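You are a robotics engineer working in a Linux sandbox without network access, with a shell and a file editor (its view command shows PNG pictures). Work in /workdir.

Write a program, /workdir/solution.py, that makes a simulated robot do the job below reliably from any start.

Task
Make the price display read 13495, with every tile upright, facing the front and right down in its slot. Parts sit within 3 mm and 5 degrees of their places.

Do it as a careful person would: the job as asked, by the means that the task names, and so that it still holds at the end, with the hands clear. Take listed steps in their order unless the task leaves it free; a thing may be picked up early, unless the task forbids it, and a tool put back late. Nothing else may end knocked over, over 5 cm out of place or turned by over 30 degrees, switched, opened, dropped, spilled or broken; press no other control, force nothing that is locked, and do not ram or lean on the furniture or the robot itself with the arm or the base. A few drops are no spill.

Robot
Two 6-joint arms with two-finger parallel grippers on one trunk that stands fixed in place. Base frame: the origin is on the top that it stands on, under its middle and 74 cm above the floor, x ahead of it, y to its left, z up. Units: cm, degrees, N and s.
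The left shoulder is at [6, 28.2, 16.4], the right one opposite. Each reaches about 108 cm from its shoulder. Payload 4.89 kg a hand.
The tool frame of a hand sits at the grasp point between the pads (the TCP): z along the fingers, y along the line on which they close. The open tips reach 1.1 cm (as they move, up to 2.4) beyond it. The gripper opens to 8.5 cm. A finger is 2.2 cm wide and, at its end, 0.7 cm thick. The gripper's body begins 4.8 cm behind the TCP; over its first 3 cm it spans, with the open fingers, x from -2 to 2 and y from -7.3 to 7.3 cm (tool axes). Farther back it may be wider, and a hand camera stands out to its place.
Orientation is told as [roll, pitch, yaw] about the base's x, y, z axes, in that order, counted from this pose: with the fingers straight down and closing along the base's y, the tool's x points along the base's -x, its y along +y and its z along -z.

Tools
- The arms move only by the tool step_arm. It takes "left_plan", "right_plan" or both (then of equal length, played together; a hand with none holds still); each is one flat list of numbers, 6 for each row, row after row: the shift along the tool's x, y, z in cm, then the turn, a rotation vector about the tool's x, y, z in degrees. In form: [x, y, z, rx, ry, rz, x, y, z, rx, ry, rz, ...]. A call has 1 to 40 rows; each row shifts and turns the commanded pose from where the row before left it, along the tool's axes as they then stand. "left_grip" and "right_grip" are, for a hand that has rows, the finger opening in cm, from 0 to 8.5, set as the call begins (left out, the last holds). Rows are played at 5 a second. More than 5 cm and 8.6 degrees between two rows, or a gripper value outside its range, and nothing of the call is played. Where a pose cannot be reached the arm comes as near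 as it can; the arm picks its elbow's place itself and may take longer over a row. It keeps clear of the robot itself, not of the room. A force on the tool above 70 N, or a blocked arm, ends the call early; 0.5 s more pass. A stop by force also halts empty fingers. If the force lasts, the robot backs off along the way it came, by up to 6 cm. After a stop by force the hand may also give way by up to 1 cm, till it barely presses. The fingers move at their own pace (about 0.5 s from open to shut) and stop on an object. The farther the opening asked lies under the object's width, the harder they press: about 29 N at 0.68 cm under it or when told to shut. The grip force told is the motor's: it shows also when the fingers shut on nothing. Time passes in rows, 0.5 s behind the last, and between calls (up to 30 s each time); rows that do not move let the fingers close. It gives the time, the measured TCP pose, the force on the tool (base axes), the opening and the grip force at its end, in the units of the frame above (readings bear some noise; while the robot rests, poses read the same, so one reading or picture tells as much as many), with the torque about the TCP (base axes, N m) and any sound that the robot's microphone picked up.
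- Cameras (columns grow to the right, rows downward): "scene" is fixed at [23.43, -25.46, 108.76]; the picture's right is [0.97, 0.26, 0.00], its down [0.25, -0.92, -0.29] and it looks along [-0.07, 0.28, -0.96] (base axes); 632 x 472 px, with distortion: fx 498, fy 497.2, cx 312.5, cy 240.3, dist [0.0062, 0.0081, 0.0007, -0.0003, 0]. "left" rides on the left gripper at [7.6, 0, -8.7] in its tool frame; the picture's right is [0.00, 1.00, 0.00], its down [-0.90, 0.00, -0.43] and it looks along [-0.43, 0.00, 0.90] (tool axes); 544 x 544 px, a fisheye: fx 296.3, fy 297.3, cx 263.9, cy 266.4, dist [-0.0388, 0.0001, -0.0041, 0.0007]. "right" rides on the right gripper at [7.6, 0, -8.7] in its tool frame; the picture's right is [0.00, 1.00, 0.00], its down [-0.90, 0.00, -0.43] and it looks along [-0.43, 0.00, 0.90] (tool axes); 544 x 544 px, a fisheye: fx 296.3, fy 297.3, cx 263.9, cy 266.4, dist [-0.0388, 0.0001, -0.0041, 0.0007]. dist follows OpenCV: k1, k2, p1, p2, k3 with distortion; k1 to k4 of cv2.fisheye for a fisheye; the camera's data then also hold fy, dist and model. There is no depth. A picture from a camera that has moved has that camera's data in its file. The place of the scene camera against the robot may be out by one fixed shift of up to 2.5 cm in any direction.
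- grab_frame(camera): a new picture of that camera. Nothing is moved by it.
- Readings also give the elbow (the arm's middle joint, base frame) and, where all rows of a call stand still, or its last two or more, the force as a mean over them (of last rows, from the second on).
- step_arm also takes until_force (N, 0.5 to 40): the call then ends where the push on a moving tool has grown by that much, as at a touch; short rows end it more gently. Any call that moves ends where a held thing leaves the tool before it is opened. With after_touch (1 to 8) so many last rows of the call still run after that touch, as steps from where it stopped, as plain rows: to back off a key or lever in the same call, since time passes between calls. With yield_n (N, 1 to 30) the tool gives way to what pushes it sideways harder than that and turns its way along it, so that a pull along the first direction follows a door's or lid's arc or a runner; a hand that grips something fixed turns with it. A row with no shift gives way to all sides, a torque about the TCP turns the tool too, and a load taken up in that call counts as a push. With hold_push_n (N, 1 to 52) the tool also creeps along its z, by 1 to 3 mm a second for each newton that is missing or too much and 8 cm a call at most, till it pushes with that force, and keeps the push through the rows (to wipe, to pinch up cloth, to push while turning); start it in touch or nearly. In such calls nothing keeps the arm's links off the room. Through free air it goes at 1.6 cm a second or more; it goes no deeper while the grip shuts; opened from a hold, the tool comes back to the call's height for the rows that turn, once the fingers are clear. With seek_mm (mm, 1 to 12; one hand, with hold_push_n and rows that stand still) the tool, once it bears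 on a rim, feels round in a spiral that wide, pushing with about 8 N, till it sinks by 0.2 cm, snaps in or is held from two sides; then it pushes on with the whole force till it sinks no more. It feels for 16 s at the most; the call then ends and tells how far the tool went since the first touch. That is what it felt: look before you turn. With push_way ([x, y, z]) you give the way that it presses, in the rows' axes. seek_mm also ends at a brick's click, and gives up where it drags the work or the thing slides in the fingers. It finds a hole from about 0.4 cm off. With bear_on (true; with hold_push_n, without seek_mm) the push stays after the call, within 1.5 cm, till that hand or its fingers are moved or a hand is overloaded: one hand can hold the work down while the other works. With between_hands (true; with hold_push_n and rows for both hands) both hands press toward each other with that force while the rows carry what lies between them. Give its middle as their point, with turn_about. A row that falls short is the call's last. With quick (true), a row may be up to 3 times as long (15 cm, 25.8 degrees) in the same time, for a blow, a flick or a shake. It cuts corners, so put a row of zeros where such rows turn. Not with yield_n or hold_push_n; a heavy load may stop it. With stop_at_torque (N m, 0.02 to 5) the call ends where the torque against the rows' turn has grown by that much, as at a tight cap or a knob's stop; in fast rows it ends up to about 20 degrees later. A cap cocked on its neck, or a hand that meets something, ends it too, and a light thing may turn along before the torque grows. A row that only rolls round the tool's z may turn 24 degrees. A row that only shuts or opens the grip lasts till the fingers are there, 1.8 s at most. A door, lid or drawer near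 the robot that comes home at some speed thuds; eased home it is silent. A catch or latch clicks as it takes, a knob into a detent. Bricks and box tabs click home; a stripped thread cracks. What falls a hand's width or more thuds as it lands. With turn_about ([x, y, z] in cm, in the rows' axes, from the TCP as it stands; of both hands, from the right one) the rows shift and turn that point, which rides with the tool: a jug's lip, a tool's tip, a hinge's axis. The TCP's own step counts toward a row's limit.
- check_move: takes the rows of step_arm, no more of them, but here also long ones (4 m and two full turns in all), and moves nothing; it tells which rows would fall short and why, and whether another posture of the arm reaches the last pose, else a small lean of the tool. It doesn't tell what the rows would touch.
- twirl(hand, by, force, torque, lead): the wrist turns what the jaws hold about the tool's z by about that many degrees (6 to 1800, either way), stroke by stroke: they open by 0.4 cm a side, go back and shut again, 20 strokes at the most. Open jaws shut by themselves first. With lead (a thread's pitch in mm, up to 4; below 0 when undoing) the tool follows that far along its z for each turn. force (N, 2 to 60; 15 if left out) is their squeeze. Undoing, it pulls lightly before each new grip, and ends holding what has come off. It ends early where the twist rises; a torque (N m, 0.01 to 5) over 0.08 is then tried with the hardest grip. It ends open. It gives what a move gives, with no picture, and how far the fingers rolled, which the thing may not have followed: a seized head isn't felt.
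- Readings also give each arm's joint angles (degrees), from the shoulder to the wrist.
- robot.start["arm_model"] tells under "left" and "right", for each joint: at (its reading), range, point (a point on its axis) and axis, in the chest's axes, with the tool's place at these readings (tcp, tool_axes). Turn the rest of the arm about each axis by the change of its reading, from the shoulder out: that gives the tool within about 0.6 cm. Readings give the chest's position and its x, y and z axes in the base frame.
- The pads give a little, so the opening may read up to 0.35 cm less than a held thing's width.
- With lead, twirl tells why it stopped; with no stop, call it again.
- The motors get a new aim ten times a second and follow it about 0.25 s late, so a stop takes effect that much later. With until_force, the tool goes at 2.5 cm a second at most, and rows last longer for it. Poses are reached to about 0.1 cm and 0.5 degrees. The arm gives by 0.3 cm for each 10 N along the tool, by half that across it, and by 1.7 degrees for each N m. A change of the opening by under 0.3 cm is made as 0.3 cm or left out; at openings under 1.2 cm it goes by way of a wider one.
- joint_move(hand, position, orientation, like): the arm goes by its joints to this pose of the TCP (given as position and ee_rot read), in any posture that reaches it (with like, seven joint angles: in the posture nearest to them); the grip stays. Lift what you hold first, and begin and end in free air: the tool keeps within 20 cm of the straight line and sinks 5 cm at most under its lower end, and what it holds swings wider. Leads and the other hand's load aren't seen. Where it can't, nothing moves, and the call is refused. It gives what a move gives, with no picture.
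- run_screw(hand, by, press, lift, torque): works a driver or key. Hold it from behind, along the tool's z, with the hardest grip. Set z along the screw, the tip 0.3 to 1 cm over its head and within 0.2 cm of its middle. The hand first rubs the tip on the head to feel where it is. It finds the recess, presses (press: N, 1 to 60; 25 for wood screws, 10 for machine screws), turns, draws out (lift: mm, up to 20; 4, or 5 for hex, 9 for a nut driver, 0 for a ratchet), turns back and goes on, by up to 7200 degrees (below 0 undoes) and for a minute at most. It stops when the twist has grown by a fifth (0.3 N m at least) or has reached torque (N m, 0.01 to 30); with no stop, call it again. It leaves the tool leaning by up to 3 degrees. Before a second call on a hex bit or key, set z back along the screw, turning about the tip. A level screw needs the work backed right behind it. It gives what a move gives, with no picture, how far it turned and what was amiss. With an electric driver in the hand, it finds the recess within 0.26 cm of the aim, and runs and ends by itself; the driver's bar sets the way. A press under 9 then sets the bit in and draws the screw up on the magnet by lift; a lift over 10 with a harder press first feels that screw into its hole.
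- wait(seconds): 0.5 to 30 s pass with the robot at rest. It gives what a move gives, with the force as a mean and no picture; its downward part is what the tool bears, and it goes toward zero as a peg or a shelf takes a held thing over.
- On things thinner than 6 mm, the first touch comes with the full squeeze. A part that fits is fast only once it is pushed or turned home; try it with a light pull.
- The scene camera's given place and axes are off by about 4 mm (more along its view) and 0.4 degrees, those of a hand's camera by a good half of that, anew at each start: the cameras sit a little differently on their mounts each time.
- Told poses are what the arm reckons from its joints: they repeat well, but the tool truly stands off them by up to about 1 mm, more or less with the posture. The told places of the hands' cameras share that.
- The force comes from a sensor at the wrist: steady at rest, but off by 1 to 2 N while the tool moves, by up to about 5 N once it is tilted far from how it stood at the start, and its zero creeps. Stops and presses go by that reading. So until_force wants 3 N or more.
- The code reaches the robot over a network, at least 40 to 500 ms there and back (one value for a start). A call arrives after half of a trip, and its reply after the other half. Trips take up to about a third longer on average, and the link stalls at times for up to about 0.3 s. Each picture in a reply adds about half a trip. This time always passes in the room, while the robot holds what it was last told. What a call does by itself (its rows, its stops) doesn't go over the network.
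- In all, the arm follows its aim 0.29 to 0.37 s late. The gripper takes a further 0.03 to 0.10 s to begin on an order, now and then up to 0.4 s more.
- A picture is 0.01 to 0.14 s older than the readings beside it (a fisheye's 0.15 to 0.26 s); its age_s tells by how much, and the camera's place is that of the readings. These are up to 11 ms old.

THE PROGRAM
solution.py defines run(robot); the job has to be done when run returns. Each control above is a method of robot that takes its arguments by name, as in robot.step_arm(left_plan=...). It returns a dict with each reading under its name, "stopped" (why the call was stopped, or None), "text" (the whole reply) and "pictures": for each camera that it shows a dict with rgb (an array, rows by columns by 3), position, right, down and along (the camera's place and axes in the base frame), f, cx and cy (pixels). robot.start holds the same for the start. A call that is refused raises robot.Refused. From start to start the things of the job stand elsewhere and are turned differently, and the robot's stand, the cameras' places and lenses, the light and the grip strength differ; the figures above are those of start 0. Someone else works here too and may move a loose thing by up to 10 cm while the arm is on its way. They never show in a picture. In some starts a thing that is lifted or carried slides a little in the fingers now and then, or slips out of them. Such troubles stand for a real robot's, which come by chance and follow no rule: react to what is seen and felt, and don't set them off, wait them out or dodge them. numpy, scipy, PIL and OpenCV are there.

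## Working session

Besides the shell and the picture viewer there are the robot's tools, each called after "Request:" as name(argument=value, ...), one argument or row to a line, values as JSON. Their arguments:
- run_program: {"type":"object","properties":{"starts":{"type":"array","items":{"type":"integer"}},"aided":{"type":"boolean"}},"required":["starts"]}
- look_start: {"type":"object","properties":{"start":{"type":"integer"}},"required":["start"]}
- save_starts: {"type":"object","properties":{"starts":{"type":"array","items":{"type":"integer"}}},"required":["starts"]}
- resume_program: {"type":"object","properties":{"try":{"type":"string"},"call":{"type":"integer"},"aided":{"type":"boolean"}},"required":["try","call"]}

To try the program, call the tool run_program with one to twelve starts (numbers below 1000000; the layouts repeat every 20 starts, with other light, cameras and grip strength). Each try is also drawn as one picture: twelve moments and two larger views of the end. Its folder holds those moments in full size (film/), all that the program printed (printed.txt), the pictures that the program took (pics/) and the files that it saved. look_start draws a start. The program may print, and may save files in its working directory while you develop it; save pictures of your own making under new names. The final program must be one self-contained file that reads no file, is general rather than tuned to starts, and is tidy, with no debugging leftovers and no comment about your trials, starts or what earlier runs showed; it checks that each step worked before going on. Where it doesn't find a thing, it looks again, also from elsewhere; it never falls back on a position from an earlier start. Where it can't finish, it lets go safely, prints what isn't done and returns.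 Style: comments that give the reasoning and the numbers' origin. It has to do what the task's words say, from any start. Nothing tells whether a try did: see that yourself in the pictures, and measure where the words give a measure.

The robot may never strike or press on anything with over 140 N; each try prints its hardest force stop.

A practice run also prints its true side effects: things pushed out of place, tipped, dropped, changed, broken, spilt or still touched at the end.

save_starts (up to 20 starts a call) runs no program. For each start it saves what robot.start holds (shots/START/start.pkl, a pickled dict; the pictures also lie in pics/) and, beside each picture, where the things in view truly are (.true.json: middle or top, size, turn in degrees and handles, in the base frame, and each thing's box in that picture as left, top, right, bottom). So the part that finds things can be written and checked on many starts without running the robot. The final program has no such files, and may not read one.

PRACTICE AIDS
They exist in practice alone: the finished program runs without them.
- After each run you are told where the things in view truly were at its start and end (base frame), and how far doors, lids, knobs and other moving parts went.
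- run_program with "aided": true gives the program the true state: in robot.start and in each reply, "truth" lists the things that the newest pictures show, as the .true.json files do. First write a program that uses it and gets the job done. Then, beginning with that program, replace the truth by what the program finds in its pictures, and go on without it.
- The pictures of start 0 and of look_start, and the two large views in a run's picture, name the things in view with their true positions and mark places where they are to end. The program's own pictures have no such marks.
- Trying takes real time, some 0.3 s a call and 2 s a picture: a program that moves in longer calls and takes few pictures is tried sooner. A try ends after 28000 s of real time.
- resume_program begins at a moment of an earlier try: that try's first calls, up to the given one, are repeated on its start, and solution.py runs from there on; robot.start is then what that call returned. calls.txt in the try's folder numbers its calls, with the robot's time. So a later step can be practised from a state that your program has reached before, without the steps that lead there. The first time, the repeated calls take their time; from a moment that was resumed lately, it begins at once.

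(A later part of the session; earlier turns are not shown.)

View /workdir/pics/m0.png

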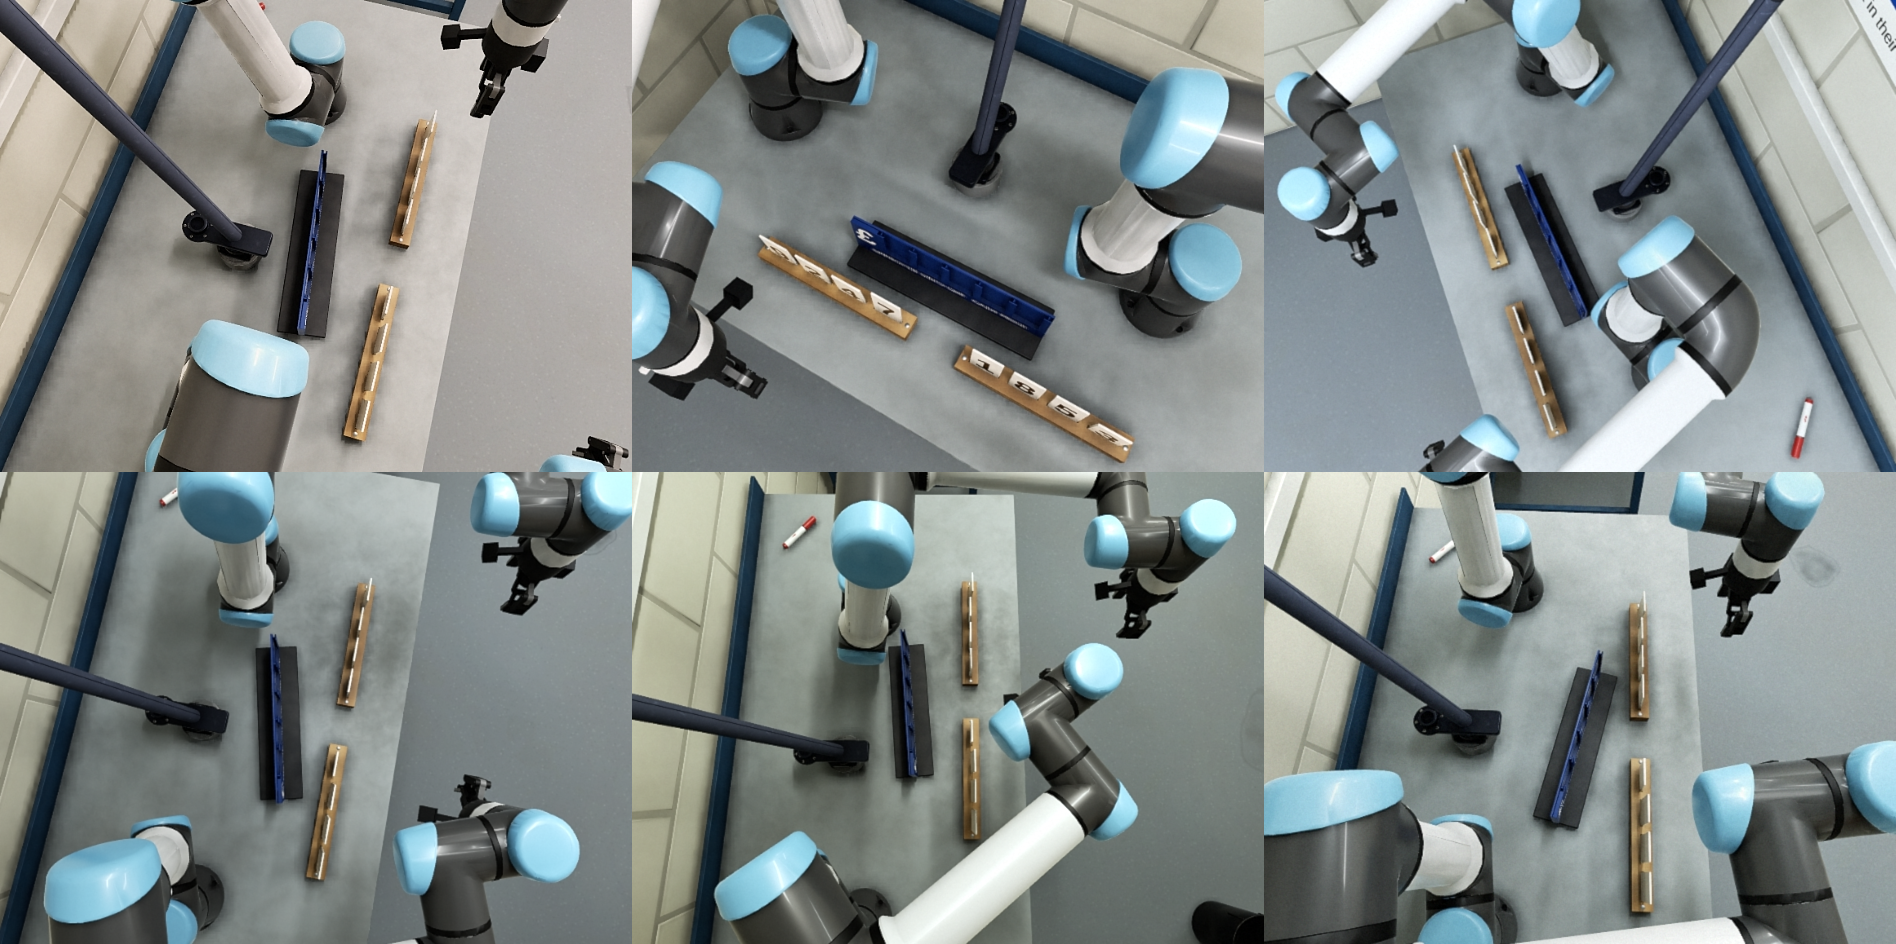

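View /workdir/pics/m6.png

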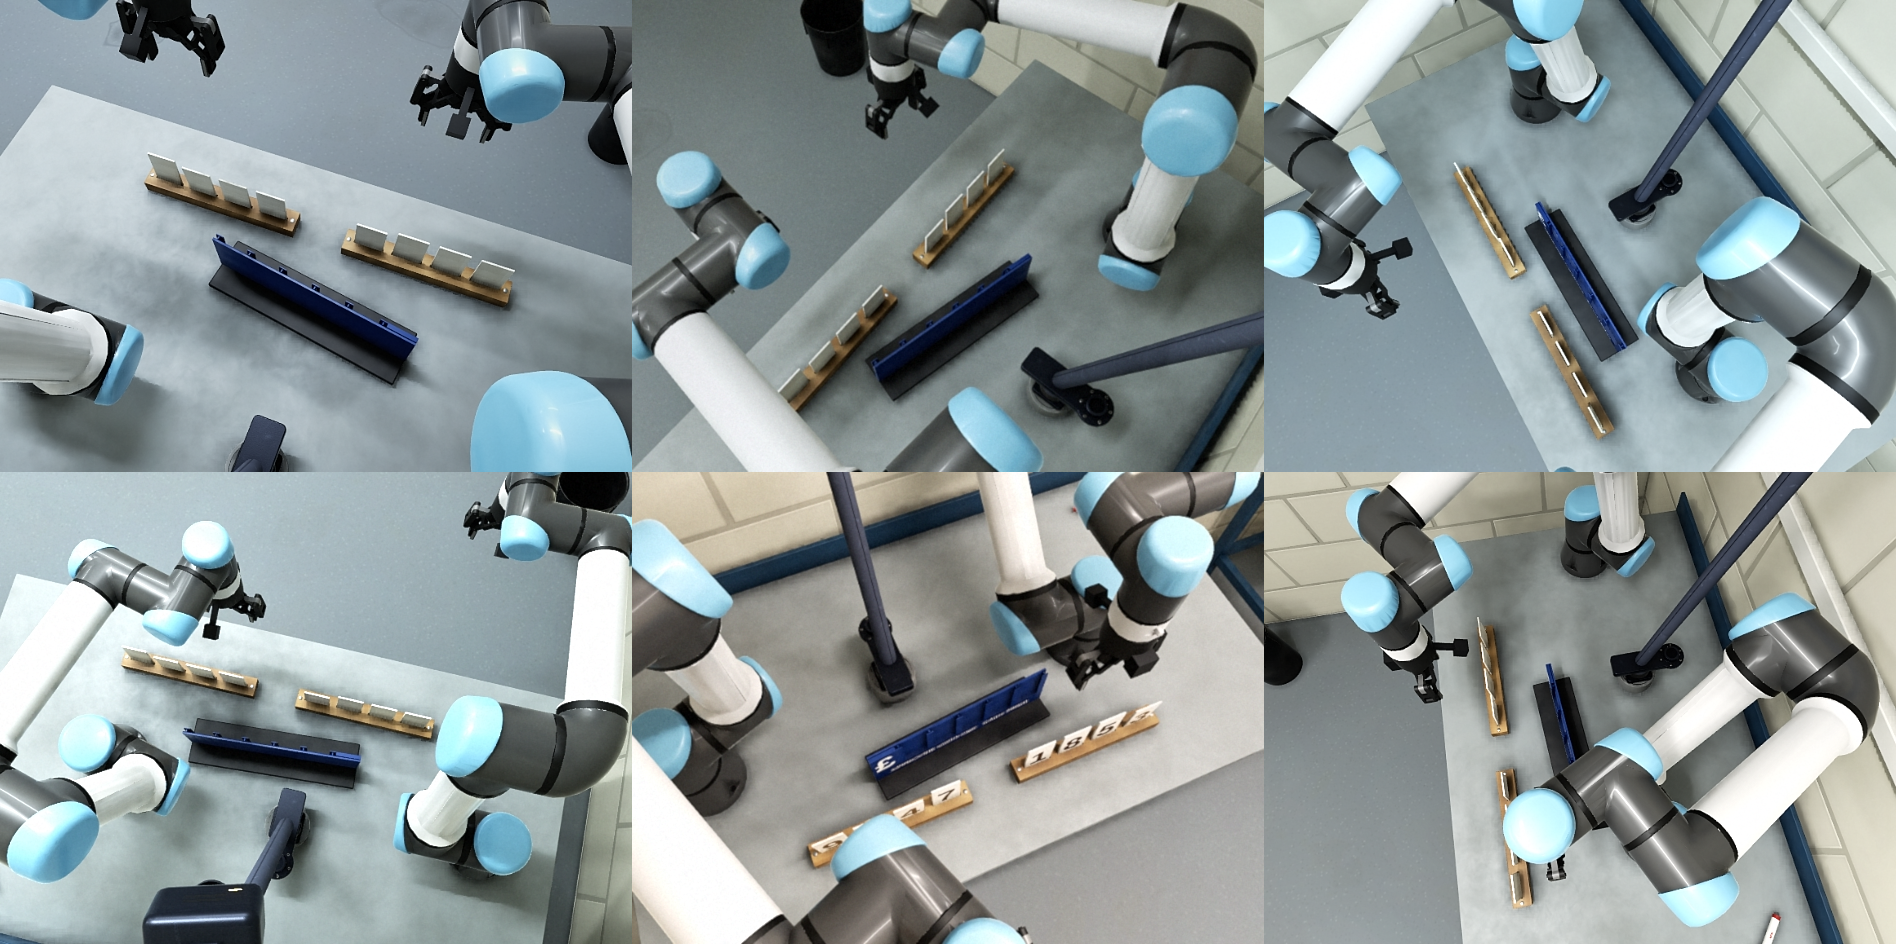

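```bash
cd /workdir; python3 - <<'E'
import cv2,numpy as np
ims=[cv2.imread(f'/workdir/shots/{s}/pics/000_left.png') for s in [0,9,10,11,6,18]]
cv2.imwrite('/workdir/pics/l.png',np.vstack([np.hstack(ims[:3]),np.hstack(ims[3:])]))
a=cv2.imread('shots/1/pics/000_scene.png')[200:472,110:520]
cv2.imwrite('pics/z.png',cv2.resize(a,None,fx=4,fy=4,interpolation=cv2.INTER_CUBIC))
E
```

```text
(no output)
```

View /workdir/pics/z.png

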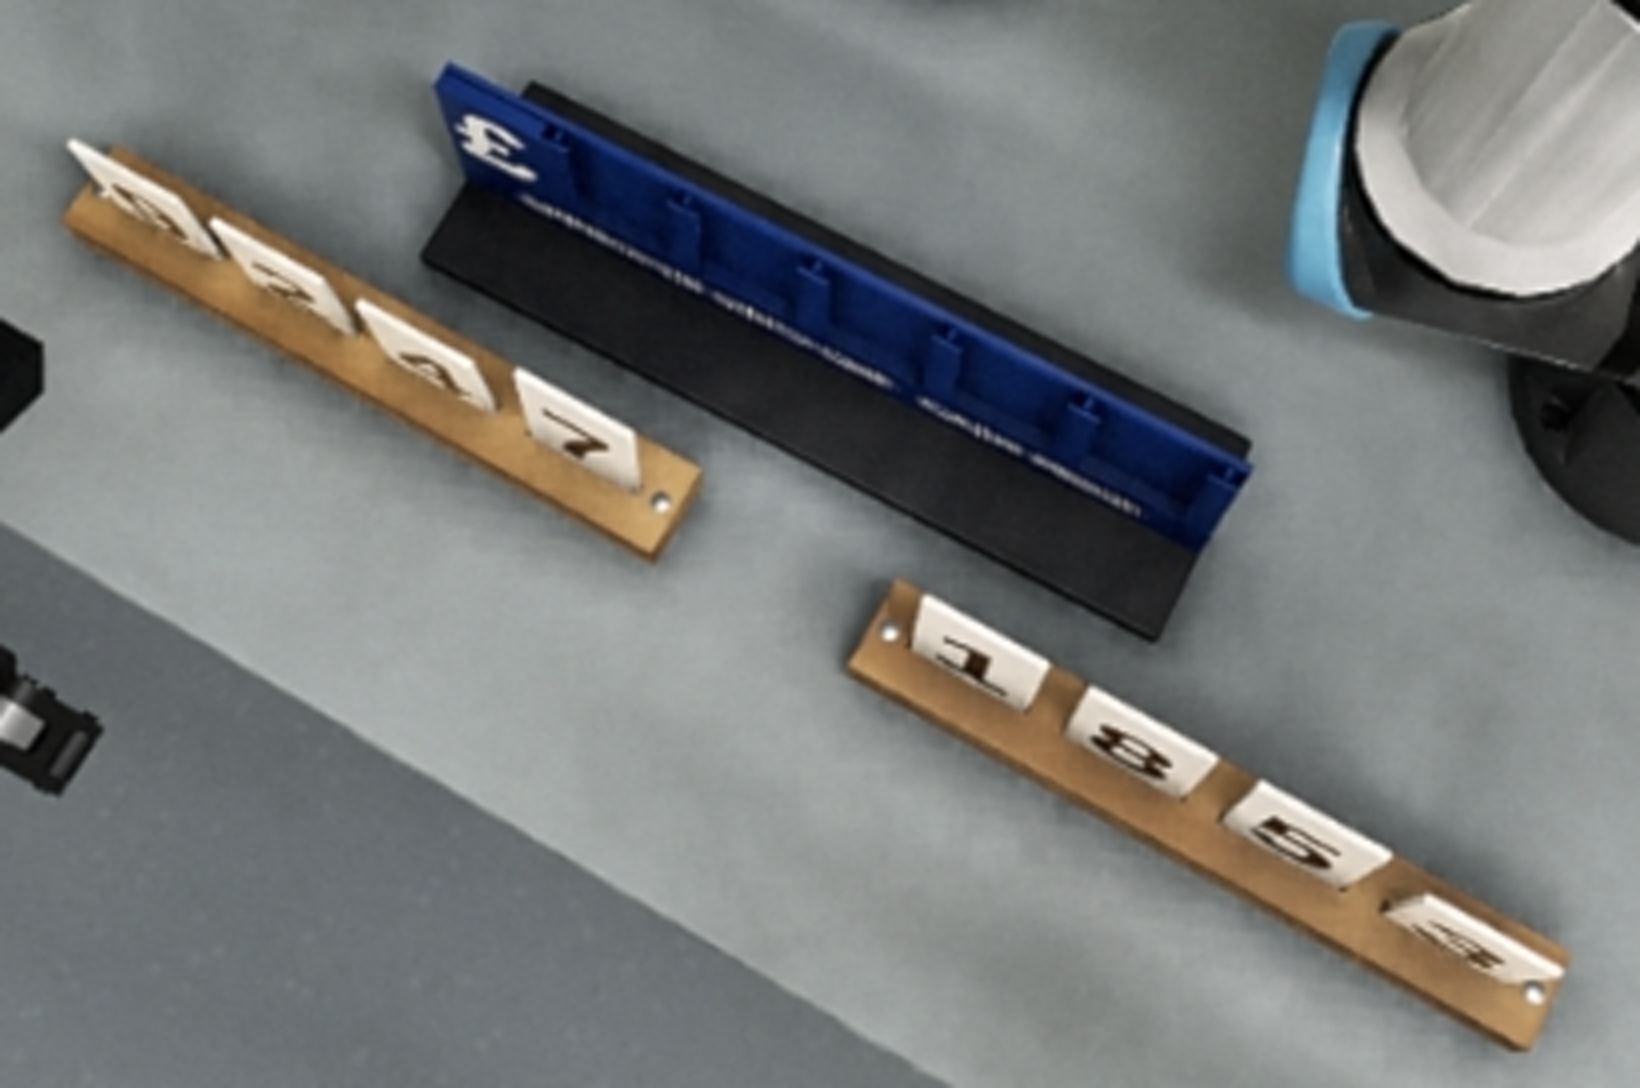

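```bash
mkdir -p /workdir/dev; cd /workdir/dev; cat > lib0.py <<'E'
import numpy as np, cv2, pickle
from scipy.spatial.transform import Rotation as Rot
DOWN = np.diag([-1.0, 1.0, -1.0])
def rpy(r, p, y): return Rot.from_euler('xyz', [r, p, y], degrees=True).as_matrix() @ DOWN
class Arm:
    def __init__(s, robot, side):
        s.robot, s.side = robot, side
        s.sync(robot.start)
    def sync(s, r):
        s.p = np.array(r[s.side + '_position'], float); s.R = rpy(*r[s.side + '_ee_rot'])
    def rows(s, way, step=4.0, turn=8.0):
        out = []; p0, R0 = s.p, s.R
        for p1, R1 in way:
            p1 = np.array(p1, float)
            rv = Rot.from_matrix(R0.T @ R1).as_rotvec()
            n = max(1, int(np.ceil(max(np.linalg.norm(p1 - p0) / step, np.degrees(np.linalg.norm(rv)) / turn))))
            Rk = R0
            for k in range(n):
                out.append(np.r_[Rk.T @ (p1 - p0) / n, np.degrees(rv) / n]); Rk = Rk @ Rot.from_rotvec(rv / n).as_matrix()
            p0, R0 = p1, R1
        return out
    def go(s, way, step=4.0, turn=8.0, grip=None, **kw):
        rows = s.rows(way, step, turn)
        for i in range(0, len(rows), 40):
            a = {s.side + '_plan': [float(v) for v in np.ravel(rows[i:i + 40])]}
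            if grip is not None: a[s.side + '_grip'] = grip
            r = s.robot.step_arm(**a, **kw)
            if r['stopped']: break
        s.p, s.R = np.array(way[-1][0], float), way[-1][1]
        print('go', s.side, np.round(s.p, 2), '->', r[s.side + '_position'], r[s.side + '_ee_rot'], 'F', r[s.side + '_force'], 'q', r[s.side + '_joint angles'], 'op', r[s.side + '_opening'], r['stopped'], list(r['pictures']), r['clock'])
        if r['stopped']: s.sync(r)
        return r
SHOTS = []
def shot(robot, cam, tag=''):
    r = robot.grab_frame(camera=cam)
    SHOTS.append((tag, cam, r))
    pickle.dump(SHOTS, open('shots.pkl', 'wb'))
    return r
E
cat > e1.py <<'E'
def run(robot):
    T = {t['name']: t for t in robot.start['truth']}
    print(robot.start['truth'])
    d = T['price display']; c = np.array(d['centre']); c[2] = 0; a = np.radians(d['yaw']); yaw = d['yaw']
    u = np.array([np.cos(a), np.sin(a), 0]); n = np.array([np.sin(a), -np.cos(a), 0]); z = np.array([0, 0, 1.])
    A = Arm(robot, 'right')
    r = A.go([([55, -15, 30], rpy(0, 0, 90)), ([52, -15, 25], rpy(0, 0, 180))])
    print(r['text'])
    r = shot(robot, 'right', 'far'); print(r.keys(), r['text'])
    A.go([(c + n * 10 + z * 20, rpy(0, 0, yaw + 90))]); shot(robot, 'right', 'front1')
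    A.go([(c + n * 4 + z * 15 - u * 8, rpy(0, 0, yaw + 90))]); shot(robot, 'right', 'front2')
    A.go([(c + n * 5 + z * 15 - u * 8, rpy(0, 35, yaw + 90) if 0 else Rot.from_rotvec(u*np.radians(30)).as_matrix() @ rpy(0, 0, yaw + 90))]); shot(robot, 'right', 'front3')
    A.go([(c - n * 5 + z * 16 - u * 8, rpy(0, 0, yaw + 90))]); shot(robot, 'right', 'top1')
    A.go([(c + z * 16 - u * 8, rpy(0, 0, yaw))]); shot(robot, 'right', 'edge1')
    A.go([(c + z * 15 - u * 8 + n * 3, rpy(0, 0, yaw))]); shot(robot, 'right', 'edge2')
    A.go([(c + z * 15 - u * 19 + n * 0, rpy(0, 0, yaw))]); shot(robot, 'right', 'edge3')
    shot(robot, 'scene')
E
cat lib0.py e1.py > ../solution.py
```

```text
(no output)
```

Request:
run_program(
  starts=[16],
  aided=true,
)

```text
start 16: the program ran to its end; ended at 23 s after 17 calls; force stops 0; side effects: none; picture: runs/003_start16/film.png
truly, at the start (base frame, cm): price display middle [30.9, 4.4, 6.2], turned 83.0 degrees; digit one tile middle [43.8, 14.7, 5.8], turned 90.0 degrees; digit three tile middle [44.2, 37.2, 5.8], turned 90.0 degrees; digit four tile middle [44.2, -12.3, 5.8], turned 90.0 degrees; digit nine tile middle [44.2, -27.3, 5.8], turned 90.0 degrees; digit five tile middle [43.8, 29.7, 5.8], turned 90.0 degrees; digit two tile middle [44.2, -19.8, 5.8], turned 90.0 degrees; digit seven tile middle [43.8, -4.7, 5.8], turned 90.0 degrees; digit eight tile middle [43.8, 22.2, 5.8], turned 90.0 degrees
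truly, at the end (base frame, cm): price display middle [30.9, 4.4, 6.2], turned 83.0 degrees; digit one tile middle [43.8, 14.7, 5.8], turned 90.0 degrees; digit three tile middle [44.2, 37.2, 5.8], turned 90.0 degrees; digit four tile middle [44.2, -12.3, 5.8], turned 90.0 degrees; digit nine tile middle [44.2, -27.3, 5.8], turned 90.0 degrees; digit five tile middle [43.8, 29.7, 5.8], turned 90.0 degrees; digit two tile middle [44.2, -19.8, 5.8], turned 90.0 degrees; digit seven tile middle [43.8, -4.7, 5.8], turned 90.0 degrees; digit eight tile middle [43.8, 22.2, 5.8], turned 90.0 degrees
lt': 2, 'foot_top_z': [0.8, 10.8]}, {'name': 'digit two tile', 'centre': [44.2, -19.8, 5.8], 'size': [5.7, 0.4, 10.0], 'yaw': 90.0, 'tilt': 2, 'foot_top_z': [0.8, 10.8]}, {'name': 'digit seven tile', 'centre': [43.8, -4.7, 5.8], 'size': [5.7, 0.4, 10.0], 'yaw': 90.0, 'tilt': 2, 'foot_top_z': [0.8, 10.8]}, {'name': 'digit eight tile', 'centre': [43.8, 22.2, 5.8], 'size': [5.7, 0.4, 10.0], 'yaw': 90.0, 'tilt': 2, 'foot_top_z': [0.8, 10.8]}]
go right [ 52. -15.  25.] -> [52.01, -15.03, 25.0] [0.1, -0.1, 180.0] F [0.0, -0.1, 0.5] q [15.9, 4.9, 0.0, 99.1, 103.9, 90.1, -164.1] op 8.51 None [] 5.6
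clock: 5.6
left_position: [63.23, 40.68, 33.49]
left_ee_rot: [0.0, 0.0, 0.0]
left_force: [-0.1, -0.1, 0.0]
left_ft_torque: [0.01, -0.02, 0.0]
left_opening: 8.51
left_grasp_force: 0.1
left_joint angles: [-12.2, 8.8, 0.0, 82.3, 91.0, 90.0, -12.2]
left_elbow: [12.5, 42.71, 58.4]
right_position: [52.01, -15.03, 25.0]
right_ee_rot: [0.1, -0.1, 180.0]
right_force: [0.0, -0.1, 0.5]
right_ft_torque: [0.03, -0.02, -0.01]
right_opening: 8.51
right_grasp_force: 0.2
right_joint angles: [15.9, 4.9, 0.0, 99.1, 103.9, 90.1, -164.1]
right_elbow: [9.3, -40.3, 58.68]
right joints allow a turn about the tool's z of: [340.0, -10.0]
chest position: [-0.02, 0.02, 16.42]
chest axes: [[1.0, 0.0, 0.0], [0.0, 1.0, 0.0], [0.0, 0.0, 1.0]]
dict_keys(['stopped', 'text', 'taken', 'truth', 'pictures']) taken
go right [40.83  3.18 20.  ] -> [40.87, 3.25, 20.01] [0.2, 0.2, 172.9] F [0.2, 0.0, -0.2] q [38.9, 12.0, 0.0, 98.5, 110.5, 90.3, -133.9] op 8.51 None [] 8.1
go right [33.9  -4.03 15.  ] -> [33.94, -4.05, 15.01] [-0.2, 0.1, 172.9] F [0.7, 0.3, 0.4] q [37.1, 1.6, 0.0, 118.5, 120.4, 90.0, -135.8] op 8.51 None [] 10.1
go right [34.89 -4.15 15.  ] -> [34.96, -4.14, 15.04] [0.0, -29.8, 173.0] F [0.2, 0.2, 0.1] q [27.5, 12.3, 0.0, 104.4, 91.4, 73.7, -149.2] op 8.51 None [] 12.2
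go right [24.96 -2.93 16.  ] -> [25.02, -3.0, 16.04] [-0.1, 0.0, 173.0] F [0.8, 0.1, -0.4] q [46.0, -4.4, 0.0, 122.7, 118.3, 89.9, -127.1] op 8.51 None [] 14.4
go right [29.93 -3.54 16.  ] -> [29.93, -3.57, 15.97] [0.2, 0.0, 83.0] F [-0.1, 0.1, -0.5] q [40.8, -1.6, 0.0, 120.0, 118.3, 89.9, -42.2] op 8.51 None [] 18.1
go right [32.9  -3.91 15.  ] -> [32.92, -3.96, 14.94] [0.3, 0.0, 83.2] F [-0.1, 0.0, 0.1] q [37.9, 1.1, 0.0, 119.1, 120.0, 89.8, -45.3] op 8.51 None [] 19.6
go right [ 28.58 -14.46  15.  ] -> [28.6, -14.47, 14.92] [0.1, -0.2, 83.1] F [0.5, 0.5, 0.2] q [28.3, -16.1, 0.0, 133.7, 117.5, 89.8, -54.8] op 8.51 None [] 21.6
```

```bash
cd /workdir; ls -R runs/003_start16 | head -60; cat runs/003_start16/calls.txt | cut -c1-150 | head -5; cat > dev/mont.py <<'E'
import sys,cv2,numpy as np
def mont(files,out,cols=3,scale=1.0,crop=None):
    ims=[cv2.imread(f) if isinstance(f,str) else f for f in files]
    if crop: ims=[i[crop[1]:crop[3],crop[0]:crop[2]] for i in ims]
    ims=[cv2.resize(i,None,fx=scale,fy=scale,interpolation=cv2.INTER_CUBIC if scale>1 else cv2.INTER_AREA) for i in ims]
    h=max(i.shape[0] for i in ims); w=max(i.shape[1] for i in ims)
    ims=[cv2.copyMakeBorder(i,0,h-i.shape[0],0,w-i.shape[1],0) for i in ims]
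    while len(ims)%cols: ims.append(ims[0]*0)
    cv2.imwrite(out,np.vstack([np.hstack(ims[k:k+cols]) for k in range(0,len(ims),cols)]))
if __name__=='__main__':
    mont(sys.argv[3:],'/workdir/pics/m.png',int(sys.argv[1]),float(sys.argv[2]))
E
python3 dev/mont.py 3 1 $(ls runs/003_start16/pics/*right.png | tail -8) $(ls runs/003_start16/pics/*scene.png | tail -1)
```

```text
runs/003_start16:
calls.txt
film
film.png
pics
printed.txt
shots.pkl
solution.py

runs/003_start16/film:
00_0s.png
01_0s.png
02_6s.png
03_6s.png
04_12s.png
05_12s.png
06_18s.png
07_18s.png
08_22s.png
09_22s.png
10_23s.png
11_23s.png

runs/003_start16/pics:
000_left.json
000_left.png
000_right.json
000_right.png
000_scene.json
000_scene.png
003_right.json
003_right.png
005_right.json
005_right.png
007_right.json
007_right.png
010_right.json
010_right.png
012_right.json
012_right.png
015_right.json
015_right.png
017_right.json
017_right.png
019_right.json
019_right.png
020_scene.json
020_scene.png
1 5.6 s step_arm
2 5.9 s grab_frame
3 8.1 s step_arm
4 8.4 s grab_frame
5 10.1 s step_arm
```

View /workdir/pics/m.png

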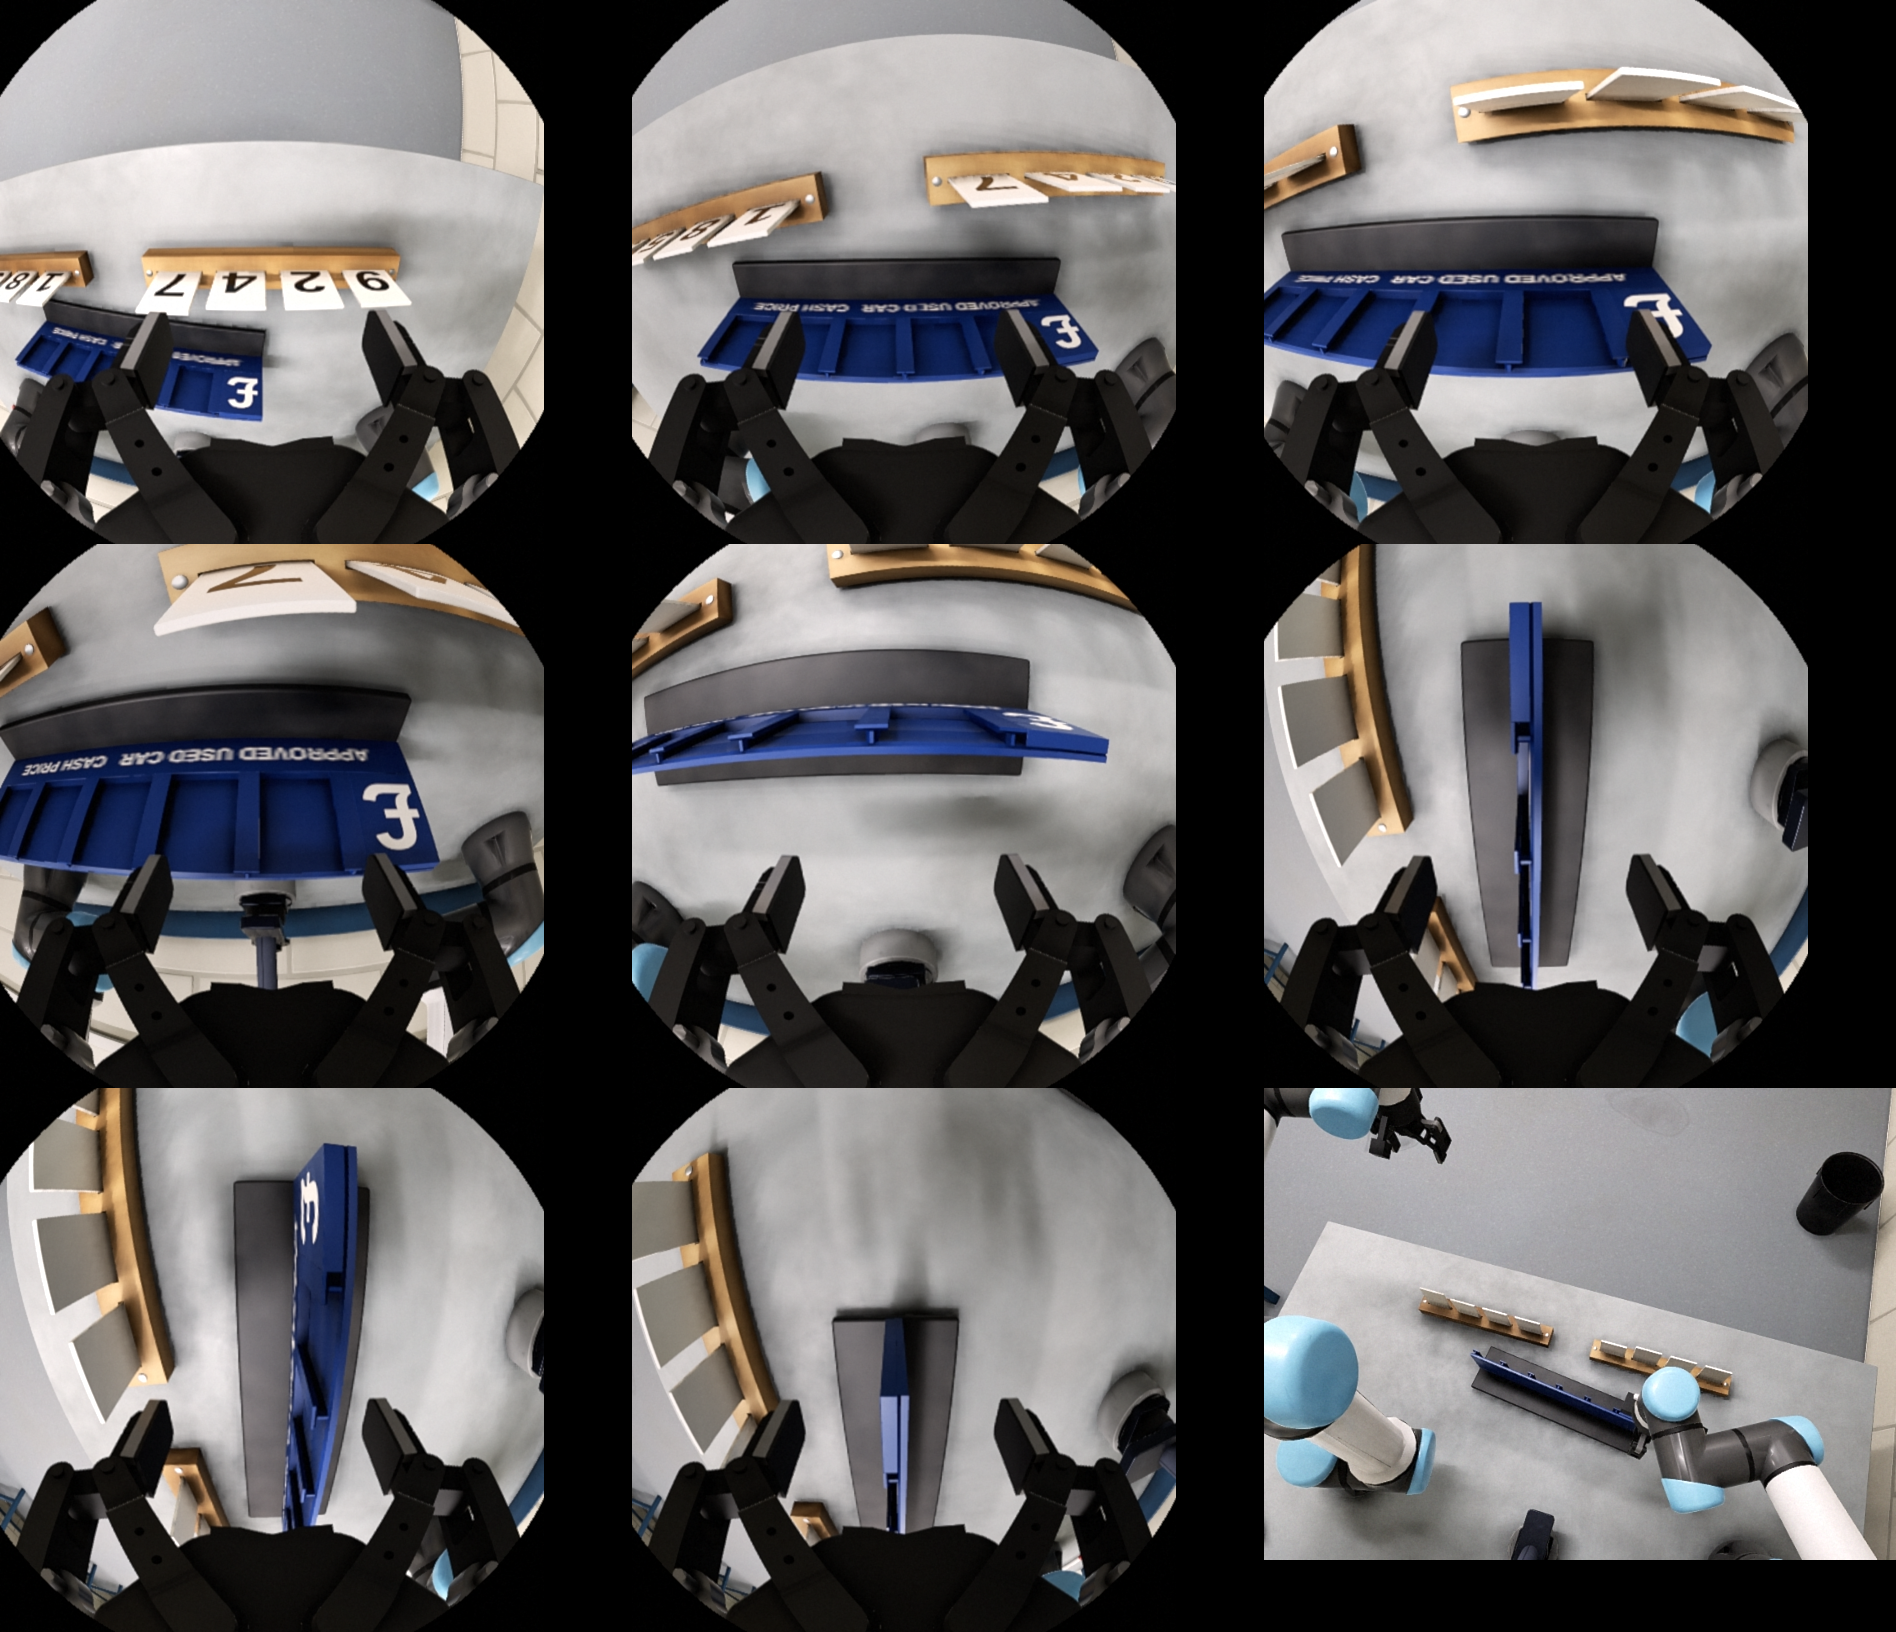

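```bash
cd /workdir/dev; cat > cam.py <<'E'
import numpy as np, cv2, pickle
def project(pic, P):
    P = np.asarray(P, float)
    M = np.array([pic['right'], pic['down'], pic['along']], float)
    q = (P - pic['position']) @ M.T
    x, y, z = q[..., 0], q[..., 1], q[..., 2]
    k = pic['dist']
    if pic['model'] == 'fisheye':
        r = np.maximum(np.hypot(x, y), 1e-9); t = np.arctan2(r, z); t2 = t * t
        s = t * (1 + t2 * (k[0] + t2 * (k[1] + t2 * (k[2] + t2 * k[3])))) / r
        a, b = x * s, y * s
    else:
        x, y = x / z, y / z; r2 = x * x + y * y
        s = 1 + r2 * (k[0] + r2 * (k[1] + r2 * k[4]))
        a = x * s + 2 * k[2] * x * y + k[3] * (r2 + 2 * x * x); b = y * s + k[2] * (r2 + 2 * y * y) + 2 * k[3] * x * y
    return np.stack([pic['f'] * a + pic['cx'], pic['fy'] * b + pic['cy']], -1)
def rect(pic, o, e1, e2, r1, r2, res, interp=cv2.INTER_CUBIC):
    a = np.arange(r1[0], r1[1], res); b = np.arange(r2[0], r2[1], res)
    P = o + a[None, :, None] * e1 + b[:, None, None] * e2
    uv = project(pic, P).astype(np.float32)
    return cv2.remap(pic['rgb'], uv[..., 0], uv[..., 1], interp)
def grid(im, r1, r2, res, step=1.0, sgn=1):
    im = np.ascontiguousarray(im[..., ::-1])
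    for v in np.arange(np.ceil(r1[0] / step) * step, r1[1], step):
        x = int(round((v - r1[0]) / res)); cv2.line(im, (x, 0), (x, 10), (0, 0, 255)); cv2.putText(im, f'{v:g}', (x + 2, 20), 0, 0.4, (0, 0, 255))
    for v in np.arange(np.ceil(r2[0] / step) * step, r2[1], step):
        y = int(round((v - r2[0]) / res)); cv2.line(im, (0, y), (10, y), (0, 0, 255)); cv2.putText(im, f'{sgn*v:g}', (12, y + 4), 0, 0.4, (0, 0, 255))
    return im
def bright(im, g=0.55): return (255 * (im / 255.0) ** g).astype(np.uint8)
E
python3 - <<'E'
from cam import *
S=pickle.load(open('/workdir/runs/003_start16/shots.pkl','rb'))
P={t:r['pictures'][c] for t,c,r in S}
c=np.array([30.9,4.4,0]);a=np.radians(83);u=np.array([np.cos(a),np.sin(a),0]);n=np.array([np.sin(a),-np.cos(a),0]);z=np.array([0,0,1.])
out=[]
for t in ['front3','front2']:
    r1=(-20.5,20.5);r2=(-13.5,0.5)
    out.append(grid(bright(rect(P[t],c+0.65*n,u,-z,r1,r2,0.025)),r1,r2,0.025,sgn=-1))
for t in ['top1','edge1','edge3']:
    r1=(-20.5,0);r2=(-1.5,1.5)
    out.append(grid(bright(rect(P[t],c+12.4*z,u,n,r1,r2,0.0125)),r1,r2,0.0125,0.5))
cv2.imwrite('../pics/m.png',np.vstack(out))
E
```

```text
(no output)
```

View /workdir/pics/m.png

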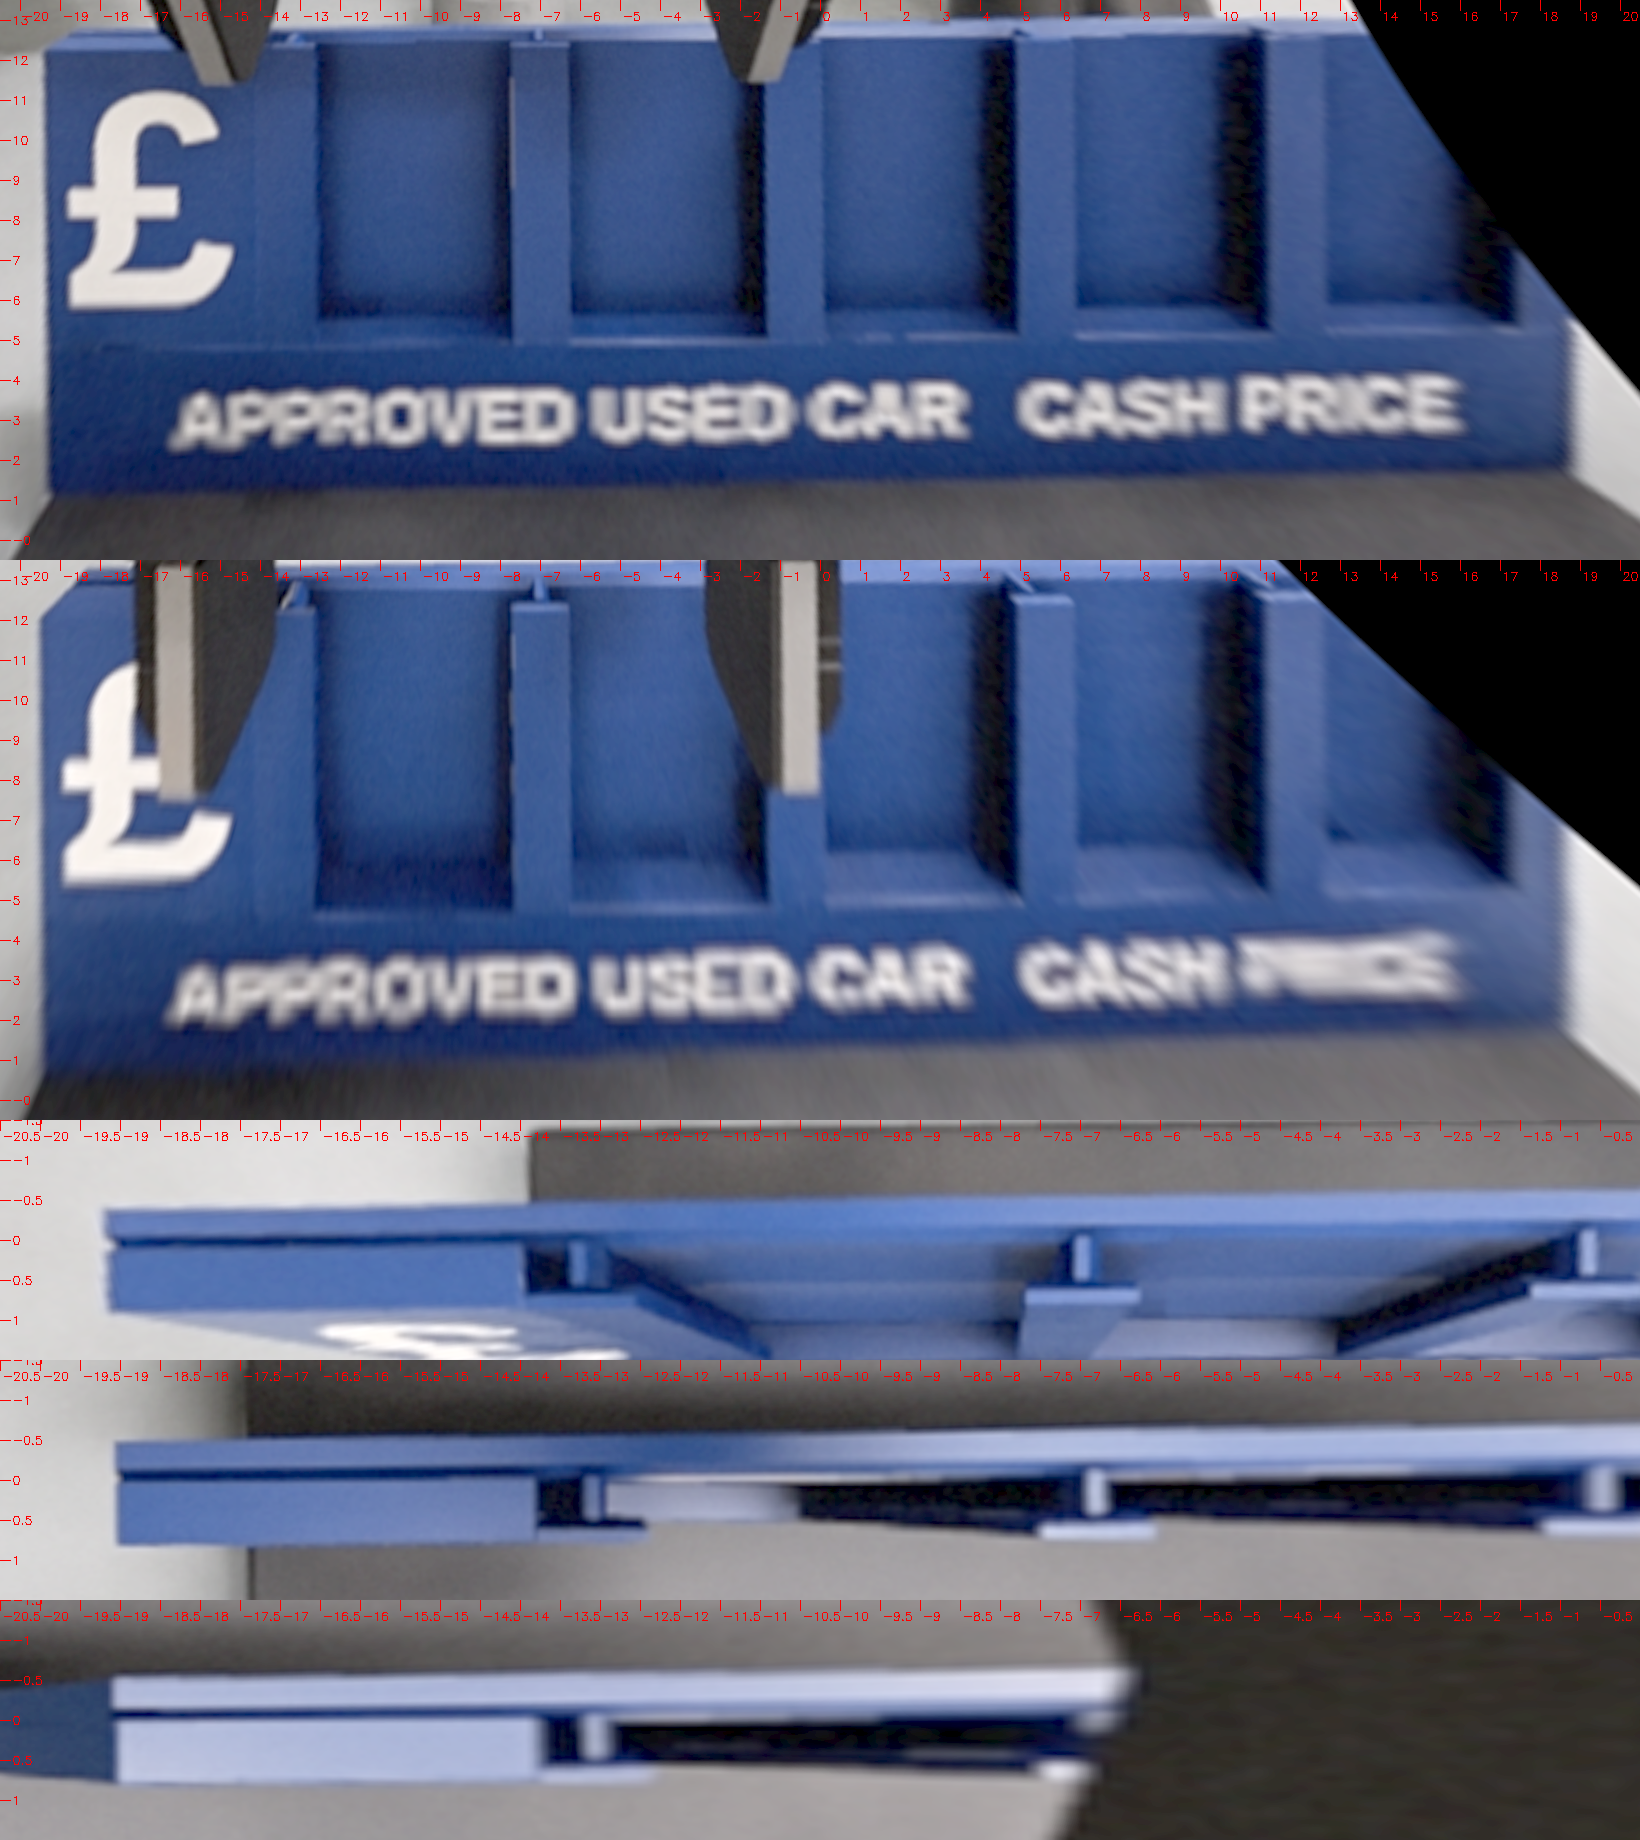

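```bash
cd /workdir/dev; cat > e2.py <<'E'
def tr(r, name):
    for t in r.get('truth', []):
        if name in t['name']: print('   truth', t)
def run(robot):
    T = {t['name']: t for t in robot.start['truth']}
    d = T['price display']; c = np.array(d['centre']); c[2] = 0; yaw = 83.5; a = np.radians(yaw)
    u = np.array([np.cos(a), np.sin(a), 0]); n = np.array([np.sin(a), -np.cos(a), 0]); z = np.array([0, 0, 1.])
    A = Arm(robot, 'right'); B = Arm(robot, 'left')
    A.go([([55, -15, 30], rpy(0, 0, 90))], grip=0.0); shot(robot, 'right', 'closed')
    # tip length: touch the table
    A.go([([50, -12, 14], rpy(0, 0, 90))]); 
    A.go([([50, -12, 4], rpy(0, 0, 90))]); 
    r = A.go([([50, -12, 0], rpy(0, 0, 90))], step=0.15, until_force=4)
    r = robot.wait(seconds=0.5); print(r['right_position'], r['right_force'])
    A.go([([50, -12, 18], rpy(0, 0, 90))])
    t = np.array(T['digit four tile']['centre']); t[2] = 0
    A.go([(t + [0.15, 0, 18], rpy(0, 0, 90))], grip=3.0); shot(robot, 'right', 'over')
    A.go([(t + [0.15, 0, 11.0], rpy(0, 0, 90))]); shot(robot, 'right', 'at')
    r = A.go([(A.p, A.R)], grip=0.0); print(r['text']); tr(shot(robot, 'right', 'held'), 'four')
    A.go([(A.p + z * 3, A.R)], step=1); tr(shot(robot, 'right', 'lift'), 'four')
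    A.go([(A.p + z * 10, A.R)]); tr(shot(robot, 'right', 'up'), 'four')
    s = c + u * (-3.65 + 6.3) + n * 0.2
    B.go([([50, 15, 30], rpy(0, 0, -90)), (s + n * 14 + z * 20 + u * 4, Rot.from_rotvec(u * np.radians(40)).as_matrix() @ rpy(0, 0, yaw - 90 - 180 + 0))]) if 0 else None
    A.go([(s + z * 24, rpy(0, 0, yaw))]);
    A.go([(s + z * 23.1, rpy(0, 0, yaw))]); tr(shot(robot, 'right', 'hover'), 'four')
    r = A.go([(s + z * 20.1, rpy(0, 0, yaw))], step=0.15, until_force=4); tr(shot(robot, 'right', 'in'), 'four')
    if not r['stopped']:
        r = A.go([(s + z * 14.1, rpy(0, 0, yaw))], step=0.2, until_force=5); print(r['text']); tr(shot(robot, 'right', 'down'), 'four')
        A.go([(A.p, A.R)], grip=2.0)
        A.go([(A.p + z * 8, A.R)]); r = shot(robot, 'right', 'done'); tr(r, 'four'); tr(r, 'price')
        A.go([(s + n * 6 + z * 20, rpy(0, 0, yaw + 90))], grip=8.5); shot(robot, 'right', 'front')
E
cat lib0.py e2.py > ../solution.py
```

```text
(no output)
```

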